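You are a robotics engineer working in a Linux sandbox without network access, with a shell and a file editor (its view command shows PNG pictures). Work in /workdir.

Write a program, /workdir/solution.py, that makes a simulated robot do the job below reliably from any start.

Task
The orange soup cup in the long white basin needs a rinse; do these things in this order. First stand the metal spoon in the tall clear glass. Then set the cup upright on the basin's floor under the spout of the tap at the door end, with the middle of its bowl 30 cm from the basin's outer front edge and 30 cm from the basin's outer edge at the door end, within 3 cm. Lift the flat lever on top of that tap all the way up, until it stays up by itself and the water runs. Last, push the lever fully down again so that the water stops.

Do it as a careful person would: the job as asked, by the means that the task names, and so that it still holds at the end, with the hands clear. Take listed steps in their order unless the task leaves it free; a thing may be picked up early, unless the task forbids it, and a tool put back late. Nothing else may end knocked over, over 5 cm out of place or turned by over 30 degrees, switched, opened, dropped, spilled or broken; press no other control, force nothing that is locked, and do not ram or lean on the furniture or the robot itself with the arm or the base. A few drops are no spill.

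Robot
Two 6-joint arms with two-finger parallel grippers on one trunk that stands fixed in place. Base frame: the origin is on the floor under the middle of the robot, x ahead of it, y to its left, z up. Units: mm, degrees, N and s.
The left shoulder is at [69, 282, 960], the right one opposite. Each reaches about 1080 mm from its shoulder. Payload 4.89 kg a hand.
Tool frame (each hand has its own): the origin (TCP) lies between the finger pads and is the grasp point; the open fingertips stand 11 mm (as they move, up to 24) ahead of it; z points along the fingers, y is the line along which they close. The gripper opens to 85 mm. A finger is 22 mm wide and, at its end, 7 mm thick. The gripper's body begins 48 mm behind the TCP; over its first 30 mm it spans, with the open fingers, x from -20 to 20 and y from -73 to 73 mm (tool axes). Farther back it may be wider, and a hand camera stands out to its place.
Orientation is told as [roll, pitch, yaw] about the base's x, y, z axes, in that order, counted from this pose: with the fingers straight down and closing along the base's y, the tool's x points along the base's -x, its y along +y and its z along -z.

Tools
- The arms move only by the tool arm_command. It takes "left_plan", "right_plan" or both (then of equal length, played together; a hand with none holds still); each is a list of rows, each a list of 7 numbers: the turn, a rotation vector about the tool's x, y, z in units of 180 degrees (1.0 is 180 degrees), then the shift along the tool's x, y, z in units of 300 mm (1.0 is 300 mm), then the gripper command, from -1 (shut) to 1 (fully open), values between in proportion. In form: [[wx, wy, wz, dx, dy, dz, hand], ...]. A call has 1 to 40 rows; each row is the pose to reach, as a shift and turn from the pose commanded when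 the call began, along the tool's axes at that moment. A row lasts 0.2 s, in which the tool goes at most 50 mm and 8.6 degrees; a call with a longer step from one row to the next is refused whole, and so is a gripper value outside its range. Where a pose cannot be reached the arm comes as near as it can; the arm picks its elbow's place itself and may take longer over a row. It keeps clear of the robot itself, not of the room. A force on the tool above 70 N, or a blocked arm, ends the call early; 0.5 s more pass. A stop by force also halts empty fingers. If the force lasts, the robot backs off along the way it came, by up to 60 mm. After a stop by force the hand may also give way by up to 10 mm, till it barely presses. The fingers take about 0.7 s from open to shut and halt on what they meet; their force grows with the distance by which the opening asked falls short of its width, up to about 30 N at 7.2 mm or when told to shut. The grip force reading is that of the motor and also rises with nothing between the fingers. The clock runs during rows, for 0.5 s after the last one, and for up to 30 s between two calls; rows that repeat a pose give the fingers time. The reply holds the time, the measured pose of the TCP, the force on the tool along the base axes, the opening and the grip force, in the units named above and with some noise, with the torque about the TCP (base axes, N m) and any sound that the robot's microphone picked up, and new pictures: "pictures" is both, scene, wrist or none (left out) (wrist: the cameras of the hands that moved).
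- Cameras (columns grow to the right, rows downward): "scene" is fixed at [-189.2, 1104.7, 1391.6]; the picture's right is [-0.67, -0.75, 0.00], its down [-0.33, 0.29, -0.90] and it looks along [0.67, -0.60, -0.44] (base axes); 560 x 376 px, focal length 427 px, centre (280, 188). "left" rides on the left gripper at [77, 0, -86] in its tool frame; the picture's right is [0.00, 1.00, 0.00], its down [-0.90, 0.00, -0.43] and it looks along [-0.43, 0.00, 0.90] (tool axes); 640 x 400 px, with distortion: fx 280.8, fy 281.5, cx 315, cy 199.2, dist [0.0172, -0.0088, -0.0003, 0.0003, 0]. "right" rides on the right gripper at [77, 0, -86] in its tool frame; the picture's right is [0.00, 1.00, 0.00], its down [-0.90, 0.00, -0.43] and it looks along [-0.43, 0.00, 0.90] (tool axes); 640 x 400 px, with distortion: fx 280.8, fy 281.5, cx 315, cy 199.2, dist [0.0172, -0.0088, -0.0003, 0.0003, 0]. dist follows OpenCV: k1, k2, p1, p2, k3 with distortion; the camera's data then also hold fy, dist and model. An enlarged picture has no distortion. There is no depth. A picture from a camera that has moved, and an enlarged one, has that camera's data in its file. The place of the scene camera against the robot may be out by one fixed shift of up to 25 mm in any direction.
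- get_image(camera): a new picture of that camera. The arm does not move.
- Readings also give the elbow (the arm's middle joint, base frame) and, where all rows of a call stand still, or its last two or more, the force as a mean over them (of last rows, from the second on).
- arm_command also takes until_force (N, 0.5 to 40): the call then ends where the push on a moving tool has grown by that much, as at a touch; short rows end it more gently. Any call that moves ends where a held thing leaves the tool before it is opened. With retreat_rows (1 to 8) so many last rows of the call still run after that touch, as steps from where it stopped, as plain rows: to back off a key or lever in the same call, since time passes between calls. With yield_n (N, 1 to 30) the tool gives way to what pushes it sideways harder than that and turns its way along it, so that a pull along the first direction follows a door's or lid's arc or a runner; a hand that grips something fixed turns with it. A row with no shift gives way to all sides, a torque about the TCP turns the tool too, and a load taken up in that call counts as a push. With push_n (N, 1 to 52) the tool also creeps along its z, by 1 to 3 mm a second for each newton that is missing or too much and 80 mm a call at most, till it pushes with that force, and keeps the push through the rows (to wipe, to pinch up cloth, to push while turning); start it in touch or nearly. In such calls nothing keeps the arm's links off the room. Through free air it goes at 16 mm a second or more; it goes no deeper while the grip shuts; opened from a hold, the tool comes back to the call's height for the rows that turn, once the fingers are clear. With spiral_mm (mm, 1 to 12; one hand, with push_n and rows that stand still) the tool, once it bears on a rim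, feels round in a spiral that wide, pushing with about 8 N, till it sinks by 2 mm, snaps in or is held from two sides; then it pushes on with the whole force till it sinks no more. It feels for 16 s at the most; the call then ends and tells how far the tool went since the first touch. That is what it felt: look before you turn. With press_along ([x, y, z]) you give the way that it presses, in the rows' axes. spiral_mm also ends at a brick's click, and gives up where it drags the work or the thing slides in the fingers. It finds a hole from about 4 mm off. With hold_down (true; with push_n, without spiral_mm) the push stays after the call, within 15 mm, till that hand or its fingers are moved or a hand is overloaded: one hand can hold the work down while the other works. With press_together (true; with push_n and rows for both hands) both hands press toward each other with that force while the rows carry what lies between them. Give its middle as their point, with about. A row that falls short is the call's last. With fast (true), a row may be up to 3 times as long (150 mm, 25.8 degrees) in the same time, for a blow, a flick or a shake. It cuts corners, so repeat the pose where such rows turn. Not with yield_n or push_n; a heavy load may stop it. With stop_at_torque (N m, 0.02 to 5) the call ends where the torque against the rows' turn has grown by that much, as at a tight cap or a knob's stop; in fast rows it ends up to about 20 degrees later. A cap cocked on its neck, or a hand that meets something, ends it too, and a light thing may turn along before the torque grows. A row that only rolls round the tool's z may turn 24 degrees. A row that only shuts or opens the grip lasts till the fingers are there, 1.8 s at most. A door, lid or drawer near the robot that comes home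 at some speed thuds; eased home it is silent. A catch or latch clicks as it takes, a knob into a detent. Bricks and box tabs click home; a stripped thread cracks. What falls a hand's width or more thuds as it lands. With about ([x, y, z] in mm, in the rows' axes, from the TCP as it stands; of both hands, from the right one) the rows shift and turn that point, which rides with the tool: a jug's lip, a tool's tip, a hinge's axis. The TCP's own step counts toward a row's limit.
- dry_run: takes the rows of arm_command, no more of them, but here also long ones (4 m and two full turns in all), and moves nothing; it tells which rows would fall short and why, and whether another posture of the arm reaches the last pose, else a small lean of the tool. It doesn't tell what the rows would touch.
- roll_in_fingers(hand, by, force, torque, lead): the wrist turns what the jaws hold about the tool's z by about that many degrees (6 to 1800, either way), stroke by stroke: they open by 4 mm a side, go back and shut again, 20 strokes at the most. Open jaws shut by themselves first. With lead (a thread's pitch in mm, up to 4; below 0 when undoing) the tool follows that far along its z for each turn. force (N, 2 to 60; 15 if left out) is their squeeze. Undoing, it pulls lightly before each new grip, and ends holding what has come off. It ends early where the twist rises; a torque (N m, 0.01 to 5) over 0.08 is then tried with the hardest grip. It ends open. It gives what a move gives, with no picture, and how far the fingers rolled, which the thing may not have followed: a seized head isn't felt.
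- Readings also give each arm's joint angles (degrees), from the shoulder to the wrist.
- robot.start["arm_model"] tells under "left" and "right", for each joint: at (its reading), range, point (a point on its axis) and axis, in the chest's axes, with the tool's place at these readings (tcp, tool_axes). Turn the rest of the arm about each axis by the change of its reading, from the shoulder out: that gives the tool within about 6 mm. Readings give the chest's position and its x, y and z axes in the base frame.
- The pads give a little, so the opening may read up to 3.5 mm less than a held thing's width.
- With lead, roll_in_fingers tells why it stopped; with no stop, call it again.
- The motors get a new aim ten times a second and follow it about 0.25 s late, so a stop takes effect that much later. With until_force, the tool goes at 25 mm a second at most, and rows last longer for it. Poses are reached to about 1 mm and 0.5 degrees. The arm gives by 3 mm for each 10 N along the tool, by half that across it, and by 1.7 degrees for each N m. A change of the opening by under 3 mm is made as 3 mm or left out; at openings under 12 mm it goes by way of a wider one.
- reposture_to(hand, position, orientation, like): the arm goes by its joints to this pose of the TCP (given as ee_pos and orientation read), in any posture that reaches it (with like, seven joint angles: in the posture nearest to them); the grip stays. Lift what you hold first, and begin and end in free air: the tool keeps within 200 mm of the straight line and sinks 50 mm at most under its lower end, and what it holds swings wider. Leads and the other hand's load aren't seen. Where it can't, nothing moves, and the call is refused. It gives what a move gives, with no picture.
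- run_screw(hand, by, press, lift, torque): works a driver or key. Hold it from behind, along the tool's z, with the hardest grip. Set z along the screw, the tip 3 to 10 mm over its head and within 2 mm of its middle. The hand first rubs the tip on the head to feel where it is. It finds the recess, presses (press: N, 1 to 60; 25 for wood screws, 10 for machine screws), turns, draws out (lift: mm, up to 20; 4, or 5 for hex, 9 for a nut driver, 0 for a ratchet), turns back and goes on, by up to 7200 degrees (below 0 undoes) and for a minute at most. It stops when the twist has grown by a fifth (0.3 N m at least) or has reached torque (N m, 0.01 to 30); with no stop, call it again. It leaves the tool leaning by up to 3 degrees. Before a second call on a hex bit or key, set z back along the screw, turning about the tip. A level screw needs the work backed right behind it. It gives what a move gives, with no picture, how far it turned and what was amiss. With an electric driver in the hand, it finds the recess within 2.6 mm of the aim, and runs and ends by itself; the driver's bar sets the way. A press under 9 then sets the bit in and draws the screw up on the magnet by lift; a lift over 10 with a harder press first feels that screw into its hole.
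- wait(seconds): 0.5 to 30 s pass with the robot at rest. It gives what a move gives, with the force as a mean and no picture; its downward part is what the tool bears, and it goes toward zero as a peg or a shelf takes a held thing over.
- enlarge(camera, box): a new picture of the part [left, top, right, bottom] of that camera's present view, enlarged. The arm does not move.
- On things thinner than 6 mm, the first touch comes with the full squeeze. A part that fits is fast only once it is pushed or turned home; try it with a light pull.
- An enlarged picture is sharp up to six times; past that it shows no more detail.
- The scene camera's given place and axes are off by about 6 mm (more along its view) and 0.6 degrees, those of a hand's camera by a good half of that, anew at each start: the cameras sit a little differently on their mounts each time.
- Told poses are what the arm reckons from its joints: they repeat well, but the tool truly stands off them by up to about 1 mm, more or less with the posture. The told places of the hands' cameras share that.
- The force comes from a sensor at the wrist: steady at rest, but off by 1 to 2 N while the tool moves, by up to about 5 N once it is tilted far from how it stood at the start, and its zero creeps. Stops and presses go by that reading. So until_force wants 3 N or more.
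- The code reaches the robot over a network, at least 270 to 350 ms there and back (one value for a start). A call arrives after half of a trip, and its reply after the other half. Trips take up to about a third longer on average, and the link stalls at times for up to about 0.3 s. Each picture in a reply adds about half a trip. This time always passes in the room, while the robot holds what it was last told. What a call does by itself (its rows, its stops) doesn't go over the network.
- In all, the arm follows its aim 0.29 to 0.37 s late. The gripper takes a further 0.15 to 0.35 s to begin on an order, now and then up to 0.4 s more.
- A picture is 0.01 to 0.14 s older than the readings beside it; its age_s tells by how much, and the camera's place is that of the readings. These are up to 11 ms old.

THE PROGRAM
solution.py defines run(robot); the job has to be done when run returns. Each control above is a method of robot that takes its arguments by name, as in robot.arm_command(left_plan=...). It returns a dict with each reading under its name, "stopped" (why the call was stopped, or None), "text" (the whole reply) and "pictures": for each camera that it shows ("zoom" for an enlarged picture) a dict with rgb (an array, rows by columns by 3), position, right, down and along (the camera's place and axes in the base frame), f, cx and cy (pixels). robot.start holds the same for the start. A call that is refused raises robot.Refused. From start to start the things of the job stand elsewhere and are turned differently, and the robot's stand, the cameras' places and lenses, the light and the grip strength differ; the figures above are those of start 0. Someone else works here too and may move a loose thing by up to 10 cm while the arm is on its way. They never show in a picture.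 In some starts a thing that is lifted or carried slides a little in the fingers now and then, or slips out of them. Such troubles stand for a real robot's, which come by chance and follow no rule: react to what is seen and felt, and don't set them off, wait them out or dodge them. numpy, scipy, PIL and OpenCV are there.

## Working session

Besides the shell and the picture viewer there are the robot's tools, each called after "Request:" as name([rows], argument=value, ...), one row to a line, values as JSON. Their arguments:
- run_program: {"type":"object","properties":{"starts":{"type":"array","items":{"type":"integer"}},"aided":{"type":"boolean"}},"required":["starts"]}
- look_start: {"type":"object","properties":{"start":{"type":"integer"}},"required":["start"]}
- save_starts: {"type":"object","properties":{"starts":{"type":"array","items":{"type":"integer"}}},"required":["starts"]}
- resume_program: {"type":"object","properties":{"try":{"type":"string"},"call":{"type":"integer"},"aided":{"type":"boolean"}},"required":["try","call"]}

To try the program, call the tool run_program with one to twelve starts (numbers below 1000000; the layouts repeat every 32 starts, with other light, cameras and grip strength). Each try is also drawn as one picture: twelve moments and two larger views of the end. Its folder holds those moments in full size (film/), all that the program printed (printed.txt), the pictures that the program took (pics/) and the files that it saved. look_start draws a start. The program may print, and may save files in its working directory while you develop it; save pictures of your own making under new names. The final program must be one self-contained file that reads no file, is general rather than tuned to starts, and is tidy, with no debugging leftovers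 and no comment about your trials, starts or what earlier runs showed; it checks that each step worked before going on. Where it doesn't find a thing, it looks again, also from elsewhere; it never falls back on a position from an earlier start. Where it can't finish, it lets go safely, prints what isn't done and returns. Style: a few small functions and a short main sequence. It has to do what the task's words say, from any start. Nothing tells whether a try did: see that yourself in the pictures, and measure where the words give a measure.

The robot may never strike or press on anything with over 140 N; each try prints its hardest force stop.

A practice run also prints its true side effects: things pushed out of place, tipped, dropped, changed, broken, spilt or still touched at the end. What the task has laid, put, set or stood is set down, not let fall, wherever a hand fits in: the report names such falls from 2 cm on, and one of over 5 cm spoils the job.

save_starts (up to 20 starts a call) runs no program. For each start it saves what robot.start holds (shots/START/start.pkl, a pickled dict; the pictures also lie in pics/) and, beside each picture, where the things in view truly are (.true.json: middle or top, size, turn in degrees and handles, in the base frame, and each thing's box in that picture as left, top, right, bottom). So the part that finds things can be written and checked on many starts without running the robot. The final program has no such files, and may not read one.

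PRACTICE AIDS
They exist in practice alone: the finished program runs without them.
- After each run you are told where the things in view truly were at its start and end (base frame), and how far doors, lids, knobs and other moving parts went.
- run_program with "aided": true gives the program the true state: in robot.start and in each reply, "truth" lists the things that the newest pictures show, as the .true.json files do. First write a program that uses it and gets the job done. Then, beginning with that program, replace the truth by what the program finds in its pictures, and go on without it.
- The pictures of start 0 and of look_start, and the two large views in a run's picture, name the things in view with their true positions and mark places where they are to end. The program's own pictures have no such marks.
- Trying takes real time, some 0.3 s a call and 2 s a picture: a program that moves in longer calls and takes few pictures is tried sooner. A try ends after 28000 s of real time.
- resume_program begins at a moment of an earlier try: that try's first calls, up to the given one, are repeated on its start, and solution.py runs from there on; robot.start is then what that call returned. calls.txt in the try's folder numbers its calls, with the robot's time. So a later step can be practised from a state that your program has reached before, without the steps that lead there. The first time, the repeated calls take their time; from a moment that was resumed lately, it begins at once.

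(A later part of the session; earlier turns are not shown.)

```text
truly, at the end (base frame, mm): spoon middle [702.0, -5.0, 873.0], turned 3.0 degrees; tall glass middle [697.0, -5.0, 873.0], turned -11.0 degrees; soup cup middle [528.0, 165.0, 734.0], turned -102.0 degrees; trough basin top [460.0, 500.0, 697.0], turned 180.0 degrees; right basin tap lever middle [672.0, 177.0, 976.0], turned to -0.0 degrees (shut 0.0, open 28.0); right basin tap temperature knob middle [690.0, 185.0, 951.0], turned to -22.1 degrees (shut -50.0, open 50.0); cream tin middle [672.0, 95.0, 1237.0], turned 180.0 degrees; cream tin lid middle [672.0, 95.0, 1249.0], turned 180.0 degrees; door handle middle [574.0, -309.0, 1061.0], turned to -0.0 degrees (shut 0.0, open 35.0); mild shampoo pump middle [688.0, 414.0, 1019.0], slid to -0.0 (shut 0.0, open 14.0); toothbrush cup middle [672.0, -38.0, 1287.0], turned -172.0 degrees; mild shampoo bottle middle [692.0, 412.0, 885.0], turned -88.0 degrees; toothbrush middle [694.0, -26.0, 1330.0], turned 9.0 degrees; toothbrush middle [684.0, -37.0, 1331.0], turned 50.0 degrees; wet wipes pack middle [673.0, 415.0, 1263.0], turned -90.0 degrees; bathroom door middle [593.0, -569.0, 1007.0], turned to 85.6 degrees (shut 0.0, open 88.0)
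truly, parts that move: right basin tap lever turns from 0 (shut) to 28 (open) degrees: -0 at the start, -0 to 28 on the way, -0 at the end; door handle turns from 0 (shut) to 35 (open) degrees: -0 at the start, -0 to -0 on the way, -0 at the end; mild shampoo pump slides from 0 (shut) to 14 (open) mm: -0 at the start, -0 to -0 on the way, -0 at the end; right basin tap temperature knob turns from -50 (shut) to 50 (open) degrees: -22 at the start, -22.3 to -22 on the way, -22.1 at the end; hand soap pump slides from 0 (shut) to 14 (open) mm: -0 at the start, -0 to -0 on the way, -0 at the end; bathroom door turns from 0 (shut) to 88 (open) degrees: 85.6 at the start, 85.6 to 85.6 on the way, 85.6 at the end; vanity upper right drawer slides from 0 (shut) to 370 (open) mm: 0 at the start, 0 to 0 on the way, 0 at the end
Done: the spoon stands in the glass, the cup is rinsed and the tap is shut.

start 1033: the program ran to its end; ended at 166 s after 81 calls; force stops 0; side effects: none; picture: runs/025_start1033/film.png
truly, at the start (base frame, mm): spoon middle [538.0, 1.0, 755.0], turned 71.0 degrees; tall glass middle [708.0, 31.0, 873.0], turned -92.0 degrees; soup cup middle [539.0, 9.0, 736.0], turned -108.0 degrees; trough basin top [460.0, 450.0, 697.0], turned -180.0 degrees; right basin tap lever middle [672.0, 128.0, 976.0], turned to -0.0 degrees (shut 0.0, open 28.0); wet wipes pack middle [673.0, 365.0, 1263.0], turned -90.0 degrees; mild shampoo pump middle [688.0, 364.0, 1019.0], slid to -0.0 (shut 0.0, open 14.0); toothbrush cup middle [672.0, -88.0, 1287.0], turned -172.0 degrees; toothbrush middle [684.0, -86.0, 1331.0], turned 50.0 degrees; cream tin middle [672.0, 45.0, 1237.0], turned 180.0 degrees; toothbrush middle [694.0, -75.0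, 1330.0], turned 9.0 degrees; cream tin lid middle [672.0, 45.0, 1249.0], turned 180.0 degrees; door handle middle [574.0, -359.0, 1061.0], turned to -0.0 degrees (shut 0.0, open 35.0); hand soap pump middle [687.0, 497.0, 974.0], slid to -0.0 (shut 0.0, open 14.0); right basin tap temperature knob middle [690.0, 135.0, 951.0], turned to -22.0 degrees (shut -50.0, open 50.0); mild shampoo bottle middle [692.0, 362.0, 885.0], turned -88.0 degrees
truly, at the end (base frame, mm): spoon middle [726.0, 32.0, 872.0], turned -179.0 degrees; tall glass middle [708.0, 31.0, 873.0], turned -92.0 degrees; soup cup middle [527.0, 123.0, 734.0], turned -98.0 degrees; trough basin top [460.0, 450.0, 697.0], turned -180.0 degrees; right basin tap lever middle [672.0, 128.0, 976.0], turned to -0.0 degrees (shut 0.0, open 28.0); right basin tap temperature knob middle [690.0, 135.0, 951.0], turned to -22.9 degrees (shut -50.0, open 50.0); cream tin middle [672.0, 45.0, 1237.0], turned 180.0 degrees; cream tin lid middle [672.0, 45.0, 1249.0], turned 180.0 degrees; door handle middle [574.0, -359.0, 1061.0], turned to -0.0 degrees (shut 0.0, open 35.0); mild shampoo pump middle [688.0, 364.0, 1019.0], slid to -0.0 (shut 0.0, open 14.0); toothbrush cup middle [672.0, -88.0, 1287.0], turned -172.0 degrees; mild shampoo bottle middle [692.0, 362.0, 885.0], turned -88.0 degrees; toothbrush middle [694.0, -75.0, 1330.0], turned 9.0 degrees; toothbrush middle [684.0, -86.0, 1331.0], turned 50.0 degrees; wet wipes pack middle [673.0, 365.0, 1263.0], turned -90.0 degrees; hand soap pump middle [687.0, 497.0, 974.0], slid to -0.0 (shut 0.0, open 14.0)
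truly, parts that move: right basin tap lever turns from 0 (shut) to 28 (open) degrees: -0 at the start, -0 to 28 on the way, -0 at the end; mild shampoo pump slides from 0 (shut) to 14 (open) mm: -0 at the start, -0 to -0 on the way, -0 at the end; door handle turns from 0 (shut) to 35 (open) degrees: -0 at the start, -0 to -0 on the way, -0 at the end; hand soap pump slides from 0 (shut) to 14 (open) mm: -0 at the start, -0 to -0 on the way, -0 at the end; right basin tap temperature knob turns from -50 (shut) to 50 (open) degrees: -22 at the start, -23 to -22 on the way, -22.9 at the end; bathroom door turns from 0 (shut) to 88 (open) degrees: 85.6 at the start, 85.6 to 85.6 on the way, 85.6 at the end; vanity upper right drawer slides from 0 (shut) to 370 (open) mm: 0 at the start, 0 to 0 on the way, 0 at the end
Done: the spoon stands in the glass, the cup is rinsed and the tap is shut.

start 1034: the program ran to its end; ended at 162 s after 81 calls; force stops 0; side effects: none; picture: runs/025_start1034/film.png
truly, at the start (base frame, mm): spoon middle [538.0, 1.0, 755.0], turned 71.0 degrees; tall glass middle [696.0, 27.0, 873.0], turned 175.0 degrees; soup cup middle [539.0, 9.0, 736.0], turned -108.0 degrees; trough basin top [460.0, 450.0, 697.0], turned -180.0 degrees; right basin tap lever middle [672.0, 128.0, 976.0], turned to -0.0 degrees (shut 0.0, open 28.0); wet wipes pack middle [673.0, 365.0, 1263.0], turned -90.0 degrees; cream tin middle [672.0, 45.0, 1237.0], turned 180.0 degrees; cream tin lid middle [672.0, 45.0, 1249.0], turned 180.0 degrees; toothbrush cup middle [672.0, -88.0, 1287.0], turned -172.0 degrees; mild shampoo pump middle [688.0, 364.0, 1019.0], slid to -0.0 (shut 0.0, open 14.0); toothbrush middle [684.0,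 -86.0, 1331.0], turned 50.0 degrees; toothbrush middle [694.0, -75.0, 1330.0], turned 9.0 degrees; right basin tap temperature knob middle [690.0, 135.0, 951.0], turned to -22.0 degrees (shut -50.0, open 50.0); door handle middle [574.0, -359.0, 1061.0], turned to -0.0 degrees (shut 0.0, open 35.0); hand soap pump middle [687.0, 497.0, 974.0], slid to -0.0 (shut 0.0, open 14.0); mild shampoo bottle middle [692.0, 362.0, 885.0], turned -88.0 degrees
truly, at the end (base frame, mm): spoon middle [700.0, 29.0, 873.0], turned -4.0 degrees; tall glass middle [696.0, 27.0, 873.0], turned 175.0 degrees; soup cup middle [525.0, 115.0, 734.0], turned -103.0 degrees; trough basin top [460.0, 450.0, 697.0], turned -180.0 degrees; right basin tap lever middle [672.0, 128.0, 976.0], turned to -0.0 degrees (shut 0.0, open 28.0); right basin tap temperature knob middle [690.0, 135.0, 951.0], turned to -22.2 degrees (shut -50.0, open 50.0); cream tin middle [672.0, 45.0, 1237.0], turned 180.0 degrees; cream tin lid middle [672.0, 45.0, 1249.0], turned 180.0 degrees; door handle middle [574.0, -359.0, 1061.0], turned to -0.0 degrees (shut 0.0, open 35.0); mild shampoo pump middle [688.0, 364.0, 1019.0], slid to -0.0 (shut 0.0, open 14.0); toothbrush cup middle [672.0, -88.0, 1287.0], turned -172.0 degrees; mild shampoo bottle middle [692.0, 362.0, 885.0], turned -88.0 degrees; toothbrush middle [694.0, -75.0, 1330.0], turned 9.0 degrees; toothbrush middle [684.0, -86.0, 1331.0], turned 50.0 degrees; wet wipes pack middle [673.0, 365.0, 1263.0], turned -90.0 degrees; hand soap pump middle [687.0, 497.0, 974.0], slid to -0.0 (shut 0.0, open 14.0)
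truly, parts that move: right basin tap lever turns from 0 (shut) to 28 (open) degrees: -0 at the start, -0 to 28 on the way, -0 at the end; mild shampoo pump slides from 0 (shut) to 14 (open) mm: -0 at the start, -0 to -0 on the way, -0 at the end; right basin tap temperature knob turns from -50 (shut) to 50 (open) degrees: -22 at the start, -22.3 to -22 on the way, -22.2 at the end; door handle turns from 0 (shut) to 35 (open) degrees: -0 at the start, -0 to -0 on the way, -0 at the end; hand soap pump slides from 0 (shut) to 14 (open) mm: -0 at the start, -0 to -0 on the way, -0 at the end; bathroom door turns from 0 (shut) to 88 (open) degrees: 85.6 at the start, 85.6 to 85.6 on the way, 85.6 at the end; vanity upper right drawer slides from 0 (shut) to 370 (open) mm: 0 at the start, 0 to 0 on the way, 0 at the end
Done: the spoon stands in the glass, the cup is rinsed and the tap is shut.

start 1041: the program ran to its end; ended at 168 s after 80 calls; force stops 0; side effects: none; picture: runs/025_start1041/film.png
truly, at the start (base frame, mm): spoon middle [538.0, -49.0, 755.0], turned 71.0 degrees; tall glass middle [678.0, -185.0, 873.0], turned -87.0 degrees; soup cup middle [539.0, -41.0, 736.0], turned -108.0 degrees; trough basin top [460.0, 400.0, 697.0], turned -180.0 degrees; right basin tap lever middle [672.0, 78.0, 976.0], turned to -0.0 degrees (shut 0.0, open 28.0); toothbrush cup middle [672.0, -138.0, 1287.0], turned -172.0 degrees; wet wipes pack middle [673.0, 315.0, 1263.0], turned -90.0 degrees; cream tin middle [672.0, -5.0, 1237.0], turned 180.0 degrees; cream tin lid middle [672.0, -5.0, 1249.0], turned 180.0 degrees; door handle middle [574.0, -409.0, 1061.0], turned to -0.0 degrees (shut 0.0, open 35.0); mild shampoo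 pump middle [688.0, 314.0, 1019.0], slid to -0.0 (shut 0.0, open 14.0); right basin tap temperature knob middle [690.0, 85.0, 951.0], turned to -22.0 degrees (shut -50.0, open 50.0)
truly, at the end (base frame, mm): spoon middle [683.0, -186.0, 873.0], turned -4.0 degrees; tall glass middle [678.0, -185.0, 873.0], turned -87.0 degrees; soup cup middle [528.0, 69.0, 734.0], turned -101.0 degrees; trough basin top [460.0, 400.0, 697.0], turned -180.0 degrees; right basin tap lever middle [672.0, 78.0, 976.0], turned to -0.0 degrees (shut 0.0, open 28.0); right basin tap temperature knob middle [690.0, 85.0, 951.0], turned to -22.5 degrees (shut -50.0, open 50.0); cream tin middle [672.0, -5.0, 1237.0], turned 180.0 degrees; cream tin lid middle [672.0, -5.0, 1249.0], turned 180.0 degrees; door handle middle [574.0, -409.0, 1061.0], turned to -0.0 degrees (shut 0.0, open 35.0); mild shampoo pump middle [688.0, 314.0, 1019.0], slid to -0.0 (shut 0.0, open 14.0); toothbrush cup middle [672.0, -138.0, 1287.0], turned -172.0 degrees; toothbrush middle [684.0, -136.0, 1331.0], turned 50.0 degrees; mild shampoo bottle middle [692.0, 312.0, 885.0], turned -88.0 degrees; toothbrush middle [694.0, -125.0, 1330.0], turned 9.0 degrees; wet wipes pack middle [673.0, 315.0, 1263.0], turned -90.0 degrees; hand soap pump middle [687.0, 447.0, 974.0], slid to -0.0 (shut 0.0, open 14.0)
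truly, parts that move: right basin tap lever turns from 0 (shut) to 28 (open) degrees: -0 at the start, -0 to 28 on the way, -0 at the end; door handle turns from 0 (shut) to 35 (open) degrees: -0 at the start, -0 to -0 on the way, -0 at the end; mild shampoo pump slides from 0 (shut) to 14 (open) mm: -0 at the start, -0 to -0 on the way, -0 at the end; right basin tap temperature knob turns from -50 (shut) to 50 (open) degrees: -22 at the start, -22.5 to -22 on the way, -22.5 at the end; hand soap pump slides from 0 (shut) to 14 (open) mm: -0 at the start, -0 to -0 on the way, -0 at the end
Done: the spoon stands in the glass, the cup is rinsed and the tap is shut.

start 1053: the program ran to its end; ended at 207 s after 108 calls; force stops 0; side effects: none; picture: runs/025_start1053/film.png
truly, at the start (base frame, mm): spoon middle [538.0, 1.0, 755.0], turned 71.0 degrees; tall glass middle [692.0, 19.0, 873.0], turned 79.0 degrees; soup cup middle [539.0, 9.0, 736.0], turned -108.0 degrees; trough basin top [460.0, 450.0, 697.0], turned 180.0 degrees; right basin tap lever middle [672.0, 128.0, 976.0], turned to -0.0 degrees (shut 0.0, open 28.0); wet wipes pack middle [673.0, 365.0, 1263.0], turned -90.0 degrees; cream tin middle [672.0, 45.0, 1237.0], turned 180.0 degrees; cream tin lid middle [672.0, 45.0, 1249.0], turned 180.0 degrees; mild shampoo pump middle [688.0, 364.0, 1019.0], slid to -0.0 (shut 0.0, open 14.0); door handle middle [574.0, -359.0, 1061.0], turned to -0.0 degrees (shut 0.0, open 35.0); right basin tap temperature knob middle [690.0, 135.0, 951.0], turned to -22.0 degrees (shut -50.0, open 50.0); hand soap pump middle [687.0, 497.0, 974.0], slid to -0.0 (shut 0.0, open 14.0); mild shampoo bottle middle [692.0, 362.0,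 885.0], turned -88.0 degrees
truly, at the end (base frame, mm): spoon middle [696.0, 19.0, 873.0], turned 1.0 degrees; tall glass middle [692.0, 19.0, 873.0], turned 79.0 degrees; soup cup middle [529.0, 117.0, 735.0], turned -101.0 degrees; trough basin top [460.0, 450.0, 697.0], turned 180.0 degrees; right basin tap lever middle [672.0, 127.0, 976.0], turned to -0.0 degrees (shut 0.0, open 28.0); right basin tap temperature knob middle [690.0, 135.0, 951.0], turned to -22.3 degrees (shut -50.0, open 50.0); cream tin middle [672.0, 45.0, 1237.0], turned 180.0 degrees; cream tin lid middle [672.0, 45.0, 1249.0], turned 180.0 degrees; door handle middle [574.0, -359.0, 1061.0], turned to -0.0 degrees (shut 0.0, open 35.0); mild shampoo pump middle [688.0, 364.0, 1019.0], slid to -0.0 (shut 0.0, open 14.0); toothbrush cup middle [672.0, -88.0, 1287.0], turned -172.0 degrees; mild shampoo bottle middle [692.0, 362.0, 885.0], turned -88.0 degrees; wet wipes pack middle [673.0, 365.0, 1263.0], turned -90.0 degrees; hand soap pump middle [687.0, 497.0, 974.0], slid to -0.0 (shut 0.0, open 14.0); bathroom door middle [593.0, -619.0, 1007.0], turned to 85.6 degrees (shut 0.0, open 88.0)
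truly, parts that move: right basin tap lever turns from 0 (shut) to 28 (open) degrees: -0 at the start, -0 to 28 on the way, -0 at the end; mild shampoo pump slides from 0 (shut) to 14 (open) mm: -0 at the start, -0 to -0 on the way, -0 at the end; door handle turns from 0 (shut) to 35 (open) degrees: -0 at the start, -0 to -0 on the way, -0 at the end; right basin tap temperature knob turns from -50 (shut) to 50 (open) degrees: -22 at the start, -22.3 to -22 on the way, -22.3 at the end; hand soap pump slides from 0 (shut) to 14 (open) mm: -0 at the start, -0 to -0 on the way, -0 at the end; bathroom door turns from 0 (shut) to 88 (open) degrees: 85.6 at the start, 85.6 to 85.6 on the way, 85.6 at the end; vanity upper right drawer slides from 0 (shut) to 370 (open) mm: 0 at the start, 0 to 0 on the way, 0 at the end
stand_spoon: stopped in row 5 (left hand): the held thing left the tool; the commanded pose is now the measured one
Done: the spoon stands in the glass, the cup is rinsed and the tap is shut.

start 1163: the program ran to its end; ended at 160 s after 81 calls; force stops 0; side effects: none; picture: runs/025_start1163/film.png
truly, at the start (base frame, mm): spoon middle [488.0, 1.0, 755.0], turned 71.0 degrees; tall glass middle [636.0, 50.0, 873.0], turned 150.0 degrees; soup cup middle [489.0, 9.0, 736.0], turned -108.0 degrees; trough basin top [410.0, 450.0, 697.0], turned -180.0 degrees; right basin tap lever middle [622.0, 128.0, 976.0], turned to -0.0 degrees (shut 0.0, open 28.0); wet wipes pack middle [623.0, 365.0, 1263.0], turned -90.0 degrees; toothbrush cup middle [622.0, -88.0, 1287.0], turned -172.0 degrees; cream tin middle [622.0, 45.0, 1237.0], turned 180.0 degrees; cream tin lid middle [622.0, 45.0, 1249.0], turned 180.0 degrees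; door handle middle [524.0, -359.0, 1061.0], turned to -0.0 degrees (shut 0.0, open 35.0); mild shampoo pump middle [638.0, 364.0, 1019.0], slid to -0.0 (shut 0.0, open 14.0); hand soap pump middle [637.0, 497.0, 974.0], slid to -0.0 (shut 0.0, open 14.0); right basin tap temperature knob middle [640.0, 135.0, 951.0], turned to -22.0 degrees (shut -50.0, open 50.0); mild shampoo bottle middle [642.0, 362.0, 885.0], turned -88.0 degrees
truly, at the end (base frame, mm): spoon middle [624.0, 44.0, 871.0], turned 30.0 degrees; tall glass middle [636.0, 50.0, 873.0], turned 150.0 degrees; soup cup middle [477.0, 119.0, 734.0], turned -102.0 degrees; trough basin top [410.0, 450.0, 697.0], turned -180.0 degrees; right basin tap lever middle [622.0, 128.0, 976.0], turned to -0.0 degrees (shut 0.0, open 28.0); right basin tap temperature knob middle [640.0, 135.0, 951.0], turned to -22.7 degrees (shut -50.0, open 50.0); cream tin middle [622.0, 45.0, 1237.0], turned 180.0 degrees; cream tin lid middle [622.0, 45.0, 1249.0], turned 180.0 degrees; door handle middle [524.0, -359.0, 1061.0], turned to -0.0 degrees (shut 0.0, open 35.0); mild shampoo pump middle [638.0, 364.0, 1019.0], slid to -0.0 (shut 0.0, open 14.0); toothbrush cup middle [622.0, -88.0, 1287.0], turned -172.0 degrees; mild shampoo bottle middle [642.0, 362.0, 885.0], turned -88.0 degrees; wet wipes pack middle [623.0, 365.0, 1263.0], turned -90.0 degrees; bathroom door middle [544.0, -619.0, 1007.0], turned to 85.6 degrees (shut 0.0, open 88.0); hand soap pump middle [637.0, 497.0, 974.0], slid to -0.0 (shut 0.0, open 14.0)
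truly, parts that move: right basin tap lever turns from 0 (shut) to 28 (open) degrees: -0 at the start, -0 to 28 on the way, -0 at the end; door handle turns from 0 (shut) to 35 (open) degrees: -0 at the start, -0 to -0 on the way, -0 at the end; mild shampoo pump slides from 0 (shut) to 14 (open) mm: -0 at the start, -0 to -0 on the way, -0 at the end; hand soap pump slides from 0 (shut) to 14 (open) mm: -0 at the start, -0 to -0 on the way, -0 at the end; right basin tap temperature knob turns from -50 (shut) to 50 (open) degrees: -22 at the start, -22.7 to -22 on the way, -22.7 at the end; bathroom door turns from 0 (shut) to 88 (open) degrees: 85.6 at the start, 85.6 to 85.6 on the way, 85.6 at the end; vanity upper right drawer slides from 0 (shut) to 370 (open) mm: 0 at the start, 0 to 0 on the way, 0 at the end
Done: the spoon stands in the glass, the cup is rinsed and the tap is shut.

start 1173: the program ran to its end; ended at 168 s after 87 calls; force stops 0; side effects: none; picture: runs/025_start1173/film.png
truly, at the start (base frame, mm): spoon middle [538.0, 1.0, 755.0], turned 71.0 degrees; tall glass middle [700.0, 52.0, 873.0], turned 68.0 degrees; soup cup middle [539.0, 9.0, 736.0], turned -108.0 degrees; trough basin top [460.0, 450.0, 697.0], turned 180.0 degrees; right basin tap lever middle [672.0, 128.0, 976.0], turned to -0.0 degrees (shut 0.0, open 28.0); wet wipes pack middle [673.0, 365.0, 1263.0], turned -90.0 degrees; toothbrush cup middle [672.0, -88.0, 1287.0], turned -172.0 degrees; cream tin middle [672.0, 45.0, 1237.0], turned 180.0 degrees; cream tin lid middle [672.0, 45.0, 1249.0], turned 180.0 degrees; door handle middle [574.0, -359.0, 1061.0], turned to -0.0 degrees (shut 0.0, open 35.0); mild shampoo pump middle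 [688.0, 364.0, 1019.0], slid to -0.0 (shut 0.0, open 14.0); right basin tap temperature knob middle [690.0, 135.0, 951.0], turned to -22.0 degrees (shut -50.0, open 50.0); hand soap pump middle [687.0, 497.0, 974.0], slid to -0.0 (shut 0.0, open 14.0)
truly, at the end (base frame, mm): spoon middle [701.0, 58.0, 873.0], turned 31.0 degrees; tall glass middle [700.0, 52.0, 873.0], turned 68.0 degrees; soup cup middle [525.0, 117.0, 734.0], turned -103.0 degrees; trough basin top [460.0, 450.0, 697.0], turned 180.0 degrees; right basin tap lever middle [672.0, 127.0, 976.0], turned to -0.0 degrees (shut 0.0, open 28.0); right basin tap temperature knob middle [690.0, 135.0, 951.0], turned to -22.4 degrees (shut -50.0, open 50.0); cream tin middle [672.0, 45.0, 1237.0], turned 180.0 degrees; cream tin lid middle [672.0, 45.0, 1249.0], turned 180.0 degrees; door handle middle [574.0, -359.0, 1061.0], turned to -0.0 degrees (shut 0.0, open 35.0); mild shampoo pump middle [688.0, 364.0, 1019.0], slid to -0.0 (shut 0.0, open 14.0); toothbrush cup middle [672.0, -88.0, 1287.0], turned -172.0 degrees; mild shampoo bottle middle [692.0, 362.0, 885.0], turned -88.0 degrees; wet wipes pack middle [673.0, 365.0, 1263.0], turned -90.0 degrees; hand soap pump middle [687.0, 497.0, 974.0], slid to -0.0 (shut 0.0, open 14.0); bathroom door middle [593.0, -619.0, 1007.0], turned to 85.6 degrees (shut 0.0, open 88.0)
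truly, parts that move: right basin tap lever turns from 0 (shut) to 28 (open) degrees: -0 at the start, -0 to 28 on the way, -0 at the end; door handle turns from 0 (shut) to 35 (open) degrees: -0 at the start, -0 to -0 on the way, -0 at the end; mild shampoo pump slides from 0 (shut) to 14 (open) mm: -0 at the start, -0 to -0 on the way, -0 at the end; right basin tap temperature knob turns from -50 (shut) to 50 (open) degrees: -22 at the start, -22.4 to -22 on the way, -22.4 at the end; hand soap pump slides from 0 (shut) to 14 (open) mm: -0 at the start, -0 to -0 on the way, -0 at the end; bathroom door turns from 0 (shut) to 88 (open) degrees: 85.6 at the start, 85.6 to 85.6 on the way, 85.6 at the end; vanity upper right drawer slides from 0 (shut) to 370 (open) mm: 0 at the start, 0 to 0 on the way, 0 at the end
place_cup: the cup is not where it was
Done: the spoon stands in the glass, the cup is rinsed and the tap is shut.

start 1224: the program ran to its end; ended at 185 s after 94 calls; force stops 0; side effects: none; picture: runs/025_start1224/film.png
truly, at the start (base frame, mm): spoon middle [488.0, 1.0, 755.0], turned 71.0 degrees; tall glass middle [635.0, 69.0, 873.0], turned 179.0 degrees; soup cup middle [489.0, 9.0, 736.0], turned -108.0 degrees; trough basin top [410.0, 450.0, 697.0], turned -180.0 degrees; right basin tap lever middle [622.0, 128.0, 976.0], turned to -0.0 degrees (shut 0.0, open 28.0); wet wipes pack middle [623.0, 365.0, 1263.0], turned -90.0 degrees; toothbrush cup middle [622.0, -88.0, 1287.0], turned -172.0 degrees; toothbrush middle [634.0, -86.0, 1331.0], turned 50.0 degrees; cream tin middle [622.0, 45.0, 1237.0], turned 180.0 degrees; cream tin lid middle [622.0, 45.0, 1249.0], turned 180.0 degrees; mild shampoo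 pump middle [638.0, 364.0, 1019.0], slid to -0.0 (shut 0.0, open 14.0); door handle middle [524.0, -359.0, 1061.0], turned to -0.0 degrees (shut 0.0, open 35.0); hand soap pump middle [637.0, 497.0, 974.0], slid to -0.0 (shut 0.0, open 14.0); right basin tap temperature knob middle [640.0, 135.0, 951.0], turned to -22.0 degrees (shut -50.0, open 50.0); mild shampoo bottle middle [642.0, 362.0, 885.0], turned -88.0 degrees
truly, at the end (base frame, mm): spoon middle [642.0, 61.0, 873.0], turned 48.0 degrees; tall glass middle [635.0, 59.0, 873.0], turned -180.0 degrees; soup cup middle [479.0, 120.0, 734.0], turned -99.0 degrees; trough basin top [410.0, 450.0, 697.0], turned -180.0 degrees; right basin tap lever middle [622.0, 128.0, 976.0], turned to -0.0 degrees (shut 0.0, open 28.0); right basin tap temperature knob middle [640.0, 135.0, 951.0], turned to -22.2 degrees (shut -50.0, open 50.0); cream tin middle [622.0, 45.0, 1237.0], turned 180.0 degrees; cream tin lid middle [622.0, 45.0, 1249.0], turned 180.0 degrees; door handle middle [524.0, -359.0, 1061.0], turned to -0.0 degrees (shut 0.0, open 35.0); mild shampoo pump middle [638.0, 364.0, 1019.0], slid to -0.0 (shut 0.0, open 14.0); toothbrush cup middle [622.0, -88.0, 1287.0], turned -172.0 degrees; mild shampoo bottle middle [642.0, 362.0, 885.0], turned -88.0 degrees; wet wipes pack middle [623.0, 365.0, 1263.0], turned -90.0 degrees; bathroom door middle [544.0, -619.0, 1007.0], turned to 85.6 degrees (shut 0.0, open 88.0); hand soap pump middle [637.0, 497.0, 974.0], slid to -0.0 (shut 0.0, open 14.0)
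truly, parts that move: right basin tap lever turns from 0 (shut) to 28 (open) degrees: -0 at the start, -0 to 28 on the way, -0 at the end; mild shampoo pump slides from 0 (shut) to 14 (open) mm: -0 at the start, -0 to -0 on the way, -0 at the end; door handle turns from 0 (shut) to 35 (open) degrees: -0 at the start, -0 to -0 on the way, -0 at the end; hand soap pump slides from 0 (shut) to 14 (open) mm: -0 at the start, -0 to -0 on the way, -0 at the end; right basin tap temperature knob turns from -50 (shut) to 50 (open) degrees: -22 at the start, -22.2 to -22 on the way, -22.2 at the end; bathroom door turns from 0 (shut) to 88 (open) degrees: 85.6 at the start, 85.6 to 85.6 on the way, 85.6 at the end
Done: the spoon stands in the glass, the cup is rinsed and the tap is shut.

start 1256: the program ran to its end; ended at 213 s after 105 calls; force stops 0; side effects: none; picture: runs/025_start1256/film.png
truly, at the start (base frame, mm): spoon middle [488.0, 1.0, 755.0], turned 71.0 degrees; tall glass middle [635.0, 69.0, 873.0], turned 179.0 degrees; soup cup middle [489.0, 9.0, 736.0], turned -108.0 degrees; trough basin top [410.0, 450.0, 697.0], turned -180.0 degrees; right basin tap lever middle [622.0, 128.0, 976.0], turned to -0.0 degrees (shut 0.0, open 28.0); wet wipes pack middle [623.0, 365.0, 1263.0], turned -90.0 degrees; toothbrush cup middle [622.0, -88.0, 1287.0], turned -172.0 degrees; cream tin lid middle [622.0, 45.0, 1249.0], turned 180.0 degrees; cream tin middle [622.0, 45.0, 1237.0], turned 180.0 degrees; toothbrush middle [634.0, -86.0, 1331.0], turned 50.0 degrees; toothbrush middle [644.0, -75.0, 1330.0], turned 9.0 degrees; door handle middle [524.0, -359.0, 1061.0], turned to -0.0 degrees (shut 0.0, open 35.0); mild shampoo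 pump middle [638.0, 364.0, 1019.0], slid to -0.0 (shut 0.0, open 14.0); right basin tap temperature knob middle [640.0, 135.0, 951.0], turned to -22.0 degrees (shut -50.0, open 50.0)
truly, at the end (base frame, mm): spoon middle [634.0, 57.0, 873.0], turned -42.0 degrees; tall glass middle [635.0, 50.0, 873.0], turned 178.0 degrees; soup cup middle [480.0, 118.0, 735.0], turned -101.0 degrees; trough basin top [410.0, 450.0, 697.0], turned -180.0 degrees; right basin tap lever middle [622.0, 128.0, 976.0], turned to -0.0 degrees (shut 0.0, open 28.0); right basin tap temperature knob middle [640.0, 135.0, 951.0], turned to -22.7 degrees (shut -50.0, open 50.0); cream tin middle [622.0, 45.0, 1237.0], turned 180.0 degrees; cream tin lid middle [622.0, 45.0, 1249.0], turned 180.0 degrees; door handle middle [524.0, -359.0, 1061.0], turned to -0.0 degrees (shut 0.0, open 35.0); mild shampoo pump middle [638.0, 364.0, 1019.0], slid to -0.0 (shut 0.0, open 14.0); toothbrush cup middle [622.0, -88.0, 1287.0], turned -172.0 degrees; toothbrush middle [634.0, -86.0, 1331.0], turned 50.0 degrees; toothbrush middle [644.0, -75.0, 1330.0], turned 9.0 degrees; mild shampoo bottle middle [642.0, 362.0, 885.0], turned -88.0 degrees; wet wipes pack middle [623.0, 365.0, 1263.0], turned -90.0 degrees; bathroom door middle [544.0, -619.0, 1007.0], turned to 85.6 degrees (shut 0.0, open 88.0)
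truly, parts that move: right basin tap lever turns from 0 (shut) to 28 (open) degrees: -0 at the start, -0 to 28 on the way, -0 at the end; door handle turns from 0 (shut) to 35 (open) degrees: -0 at the start, -0 to -0 on the way, -0 at the end; mild shampoo pump slides from 0 (shut) to 14 (open) mm: -0 at the start, -0 to -0 on the way, -0 at the end; right basin tap temperature knob turns from -50 (shut) to 50 (open) degrees: -22 at the start, -22.7 to -22 on the way, -22.7 at the end; bathroom door turns from 0 (shut) to 88 (open) degrees: 85.6 at the start, 85.6 to 85.6 on the way, 85.6 at the end; hand soap pump slides from 0 (shut) to 14 (open) mm: -0 at the start, -0 to -0 on the way, -0 at the end
Done: the spoon stands in the glass, the cup is rinsed and the tap is shut.
```

```bash
cd /workdir && python - <<'E'
import numpy as np
R={1028:((678,20,871),(690,20),(528,166),-102,(460,500)),1029:((643,-45,873),(639,-50),(476,122),-100,(410,450)),
1030:((685,-50,873),(682,-51),(528,169),-99,(460,500)),1031:((702,-5,873),(697,-5),(528,165),-102,(460,500)),
1033:((726,32,872),(708,31),(527,123),-98,(460,450)),1034:((700,29,873),(696,27),(525,115),-103,(460,450)),
1041:((683,-186,873),(678,-185),(528,69),-101,(460,400)),1053:((696,19,873),(692,19),(529,117),-101,(460,450)),
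1163:((624,44,871),(636,50),(477,119),-102,(410,450)),1173:((701,58,873),(700,52),(525,117),-103,(460,450)),
1224:((642,61,873),(635,59),(479,120),-99,(410,450)),1256:((634,57,873),(635,50),(480,118),-101,(410,450))}
for s,(sp,g,c,y,t) in R.items():
    b=np.array(c)-20*np.array([np.cos(np.radians(y)),np.sin(np.radians(y))])-(np.array(t)-[230,620])
    print(s,'bowl',b.round(1),'off',np.hypot(*(b-300)).round(1),'spoon-glass',np.hypot(*(np.array(sp[:2])-g)).round(1))
E
cmp solution.py runs/025_start1256/solution.py && echo same; for s in 1053 1173 1256; do echo == $s; tail -n 5 runs/025_start$s/printed.txt | cut -c1-200; done
```

```text
1028 bowl [302.2 305.6] off 6.0 spoon-glass 12.0
1029 bowl [299.5 311.7] off 11.7 spoon-glass 6.4
1030 bowl [301.1 308.8] off 8.8 spoon-glass 3.2
1031 bowl [302.2 304.6] off 5.0 spoon-glass 5.0
1033 bowl [299.8 312.8] off 12.8 spoon-glass 18.0
1034 bowl [299.5 304.5] off 4.5 spoon-glass 4.5
1041 bowl [301.8 308.6] off 8.8 spoon-glass 5.1
1053 bowl [302.8 306.6] off 7.2 spoon-glass 4.0
1163 bowl [301.2 308.6] off 8.6 spoon-glass 13.4
1173 bowl [299.5 306.5] off 6.5 spoon-glass 6.1
1224 bowl [302.1 309.8] off 10.0 spoon-glass 7.3
1256 bowl [303.8 307.6] off 8.5 spoon-glass 7.1
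same
== 1053
stand_spoon: stopped in row 5 (left hand): the held thing left the tool; the commanded pose is now the measured one
Done: the spoon stands in the glass, the cup is rinsed and the tap is shut.
== 1173
place_cup: the cup is not where it was
Done: the spoon stands in the glass, the cup is rinsed and the tap is shut.
== 1256
Done: the spoon stands in the glass, the cup is rinsed and the tap is shut.
```

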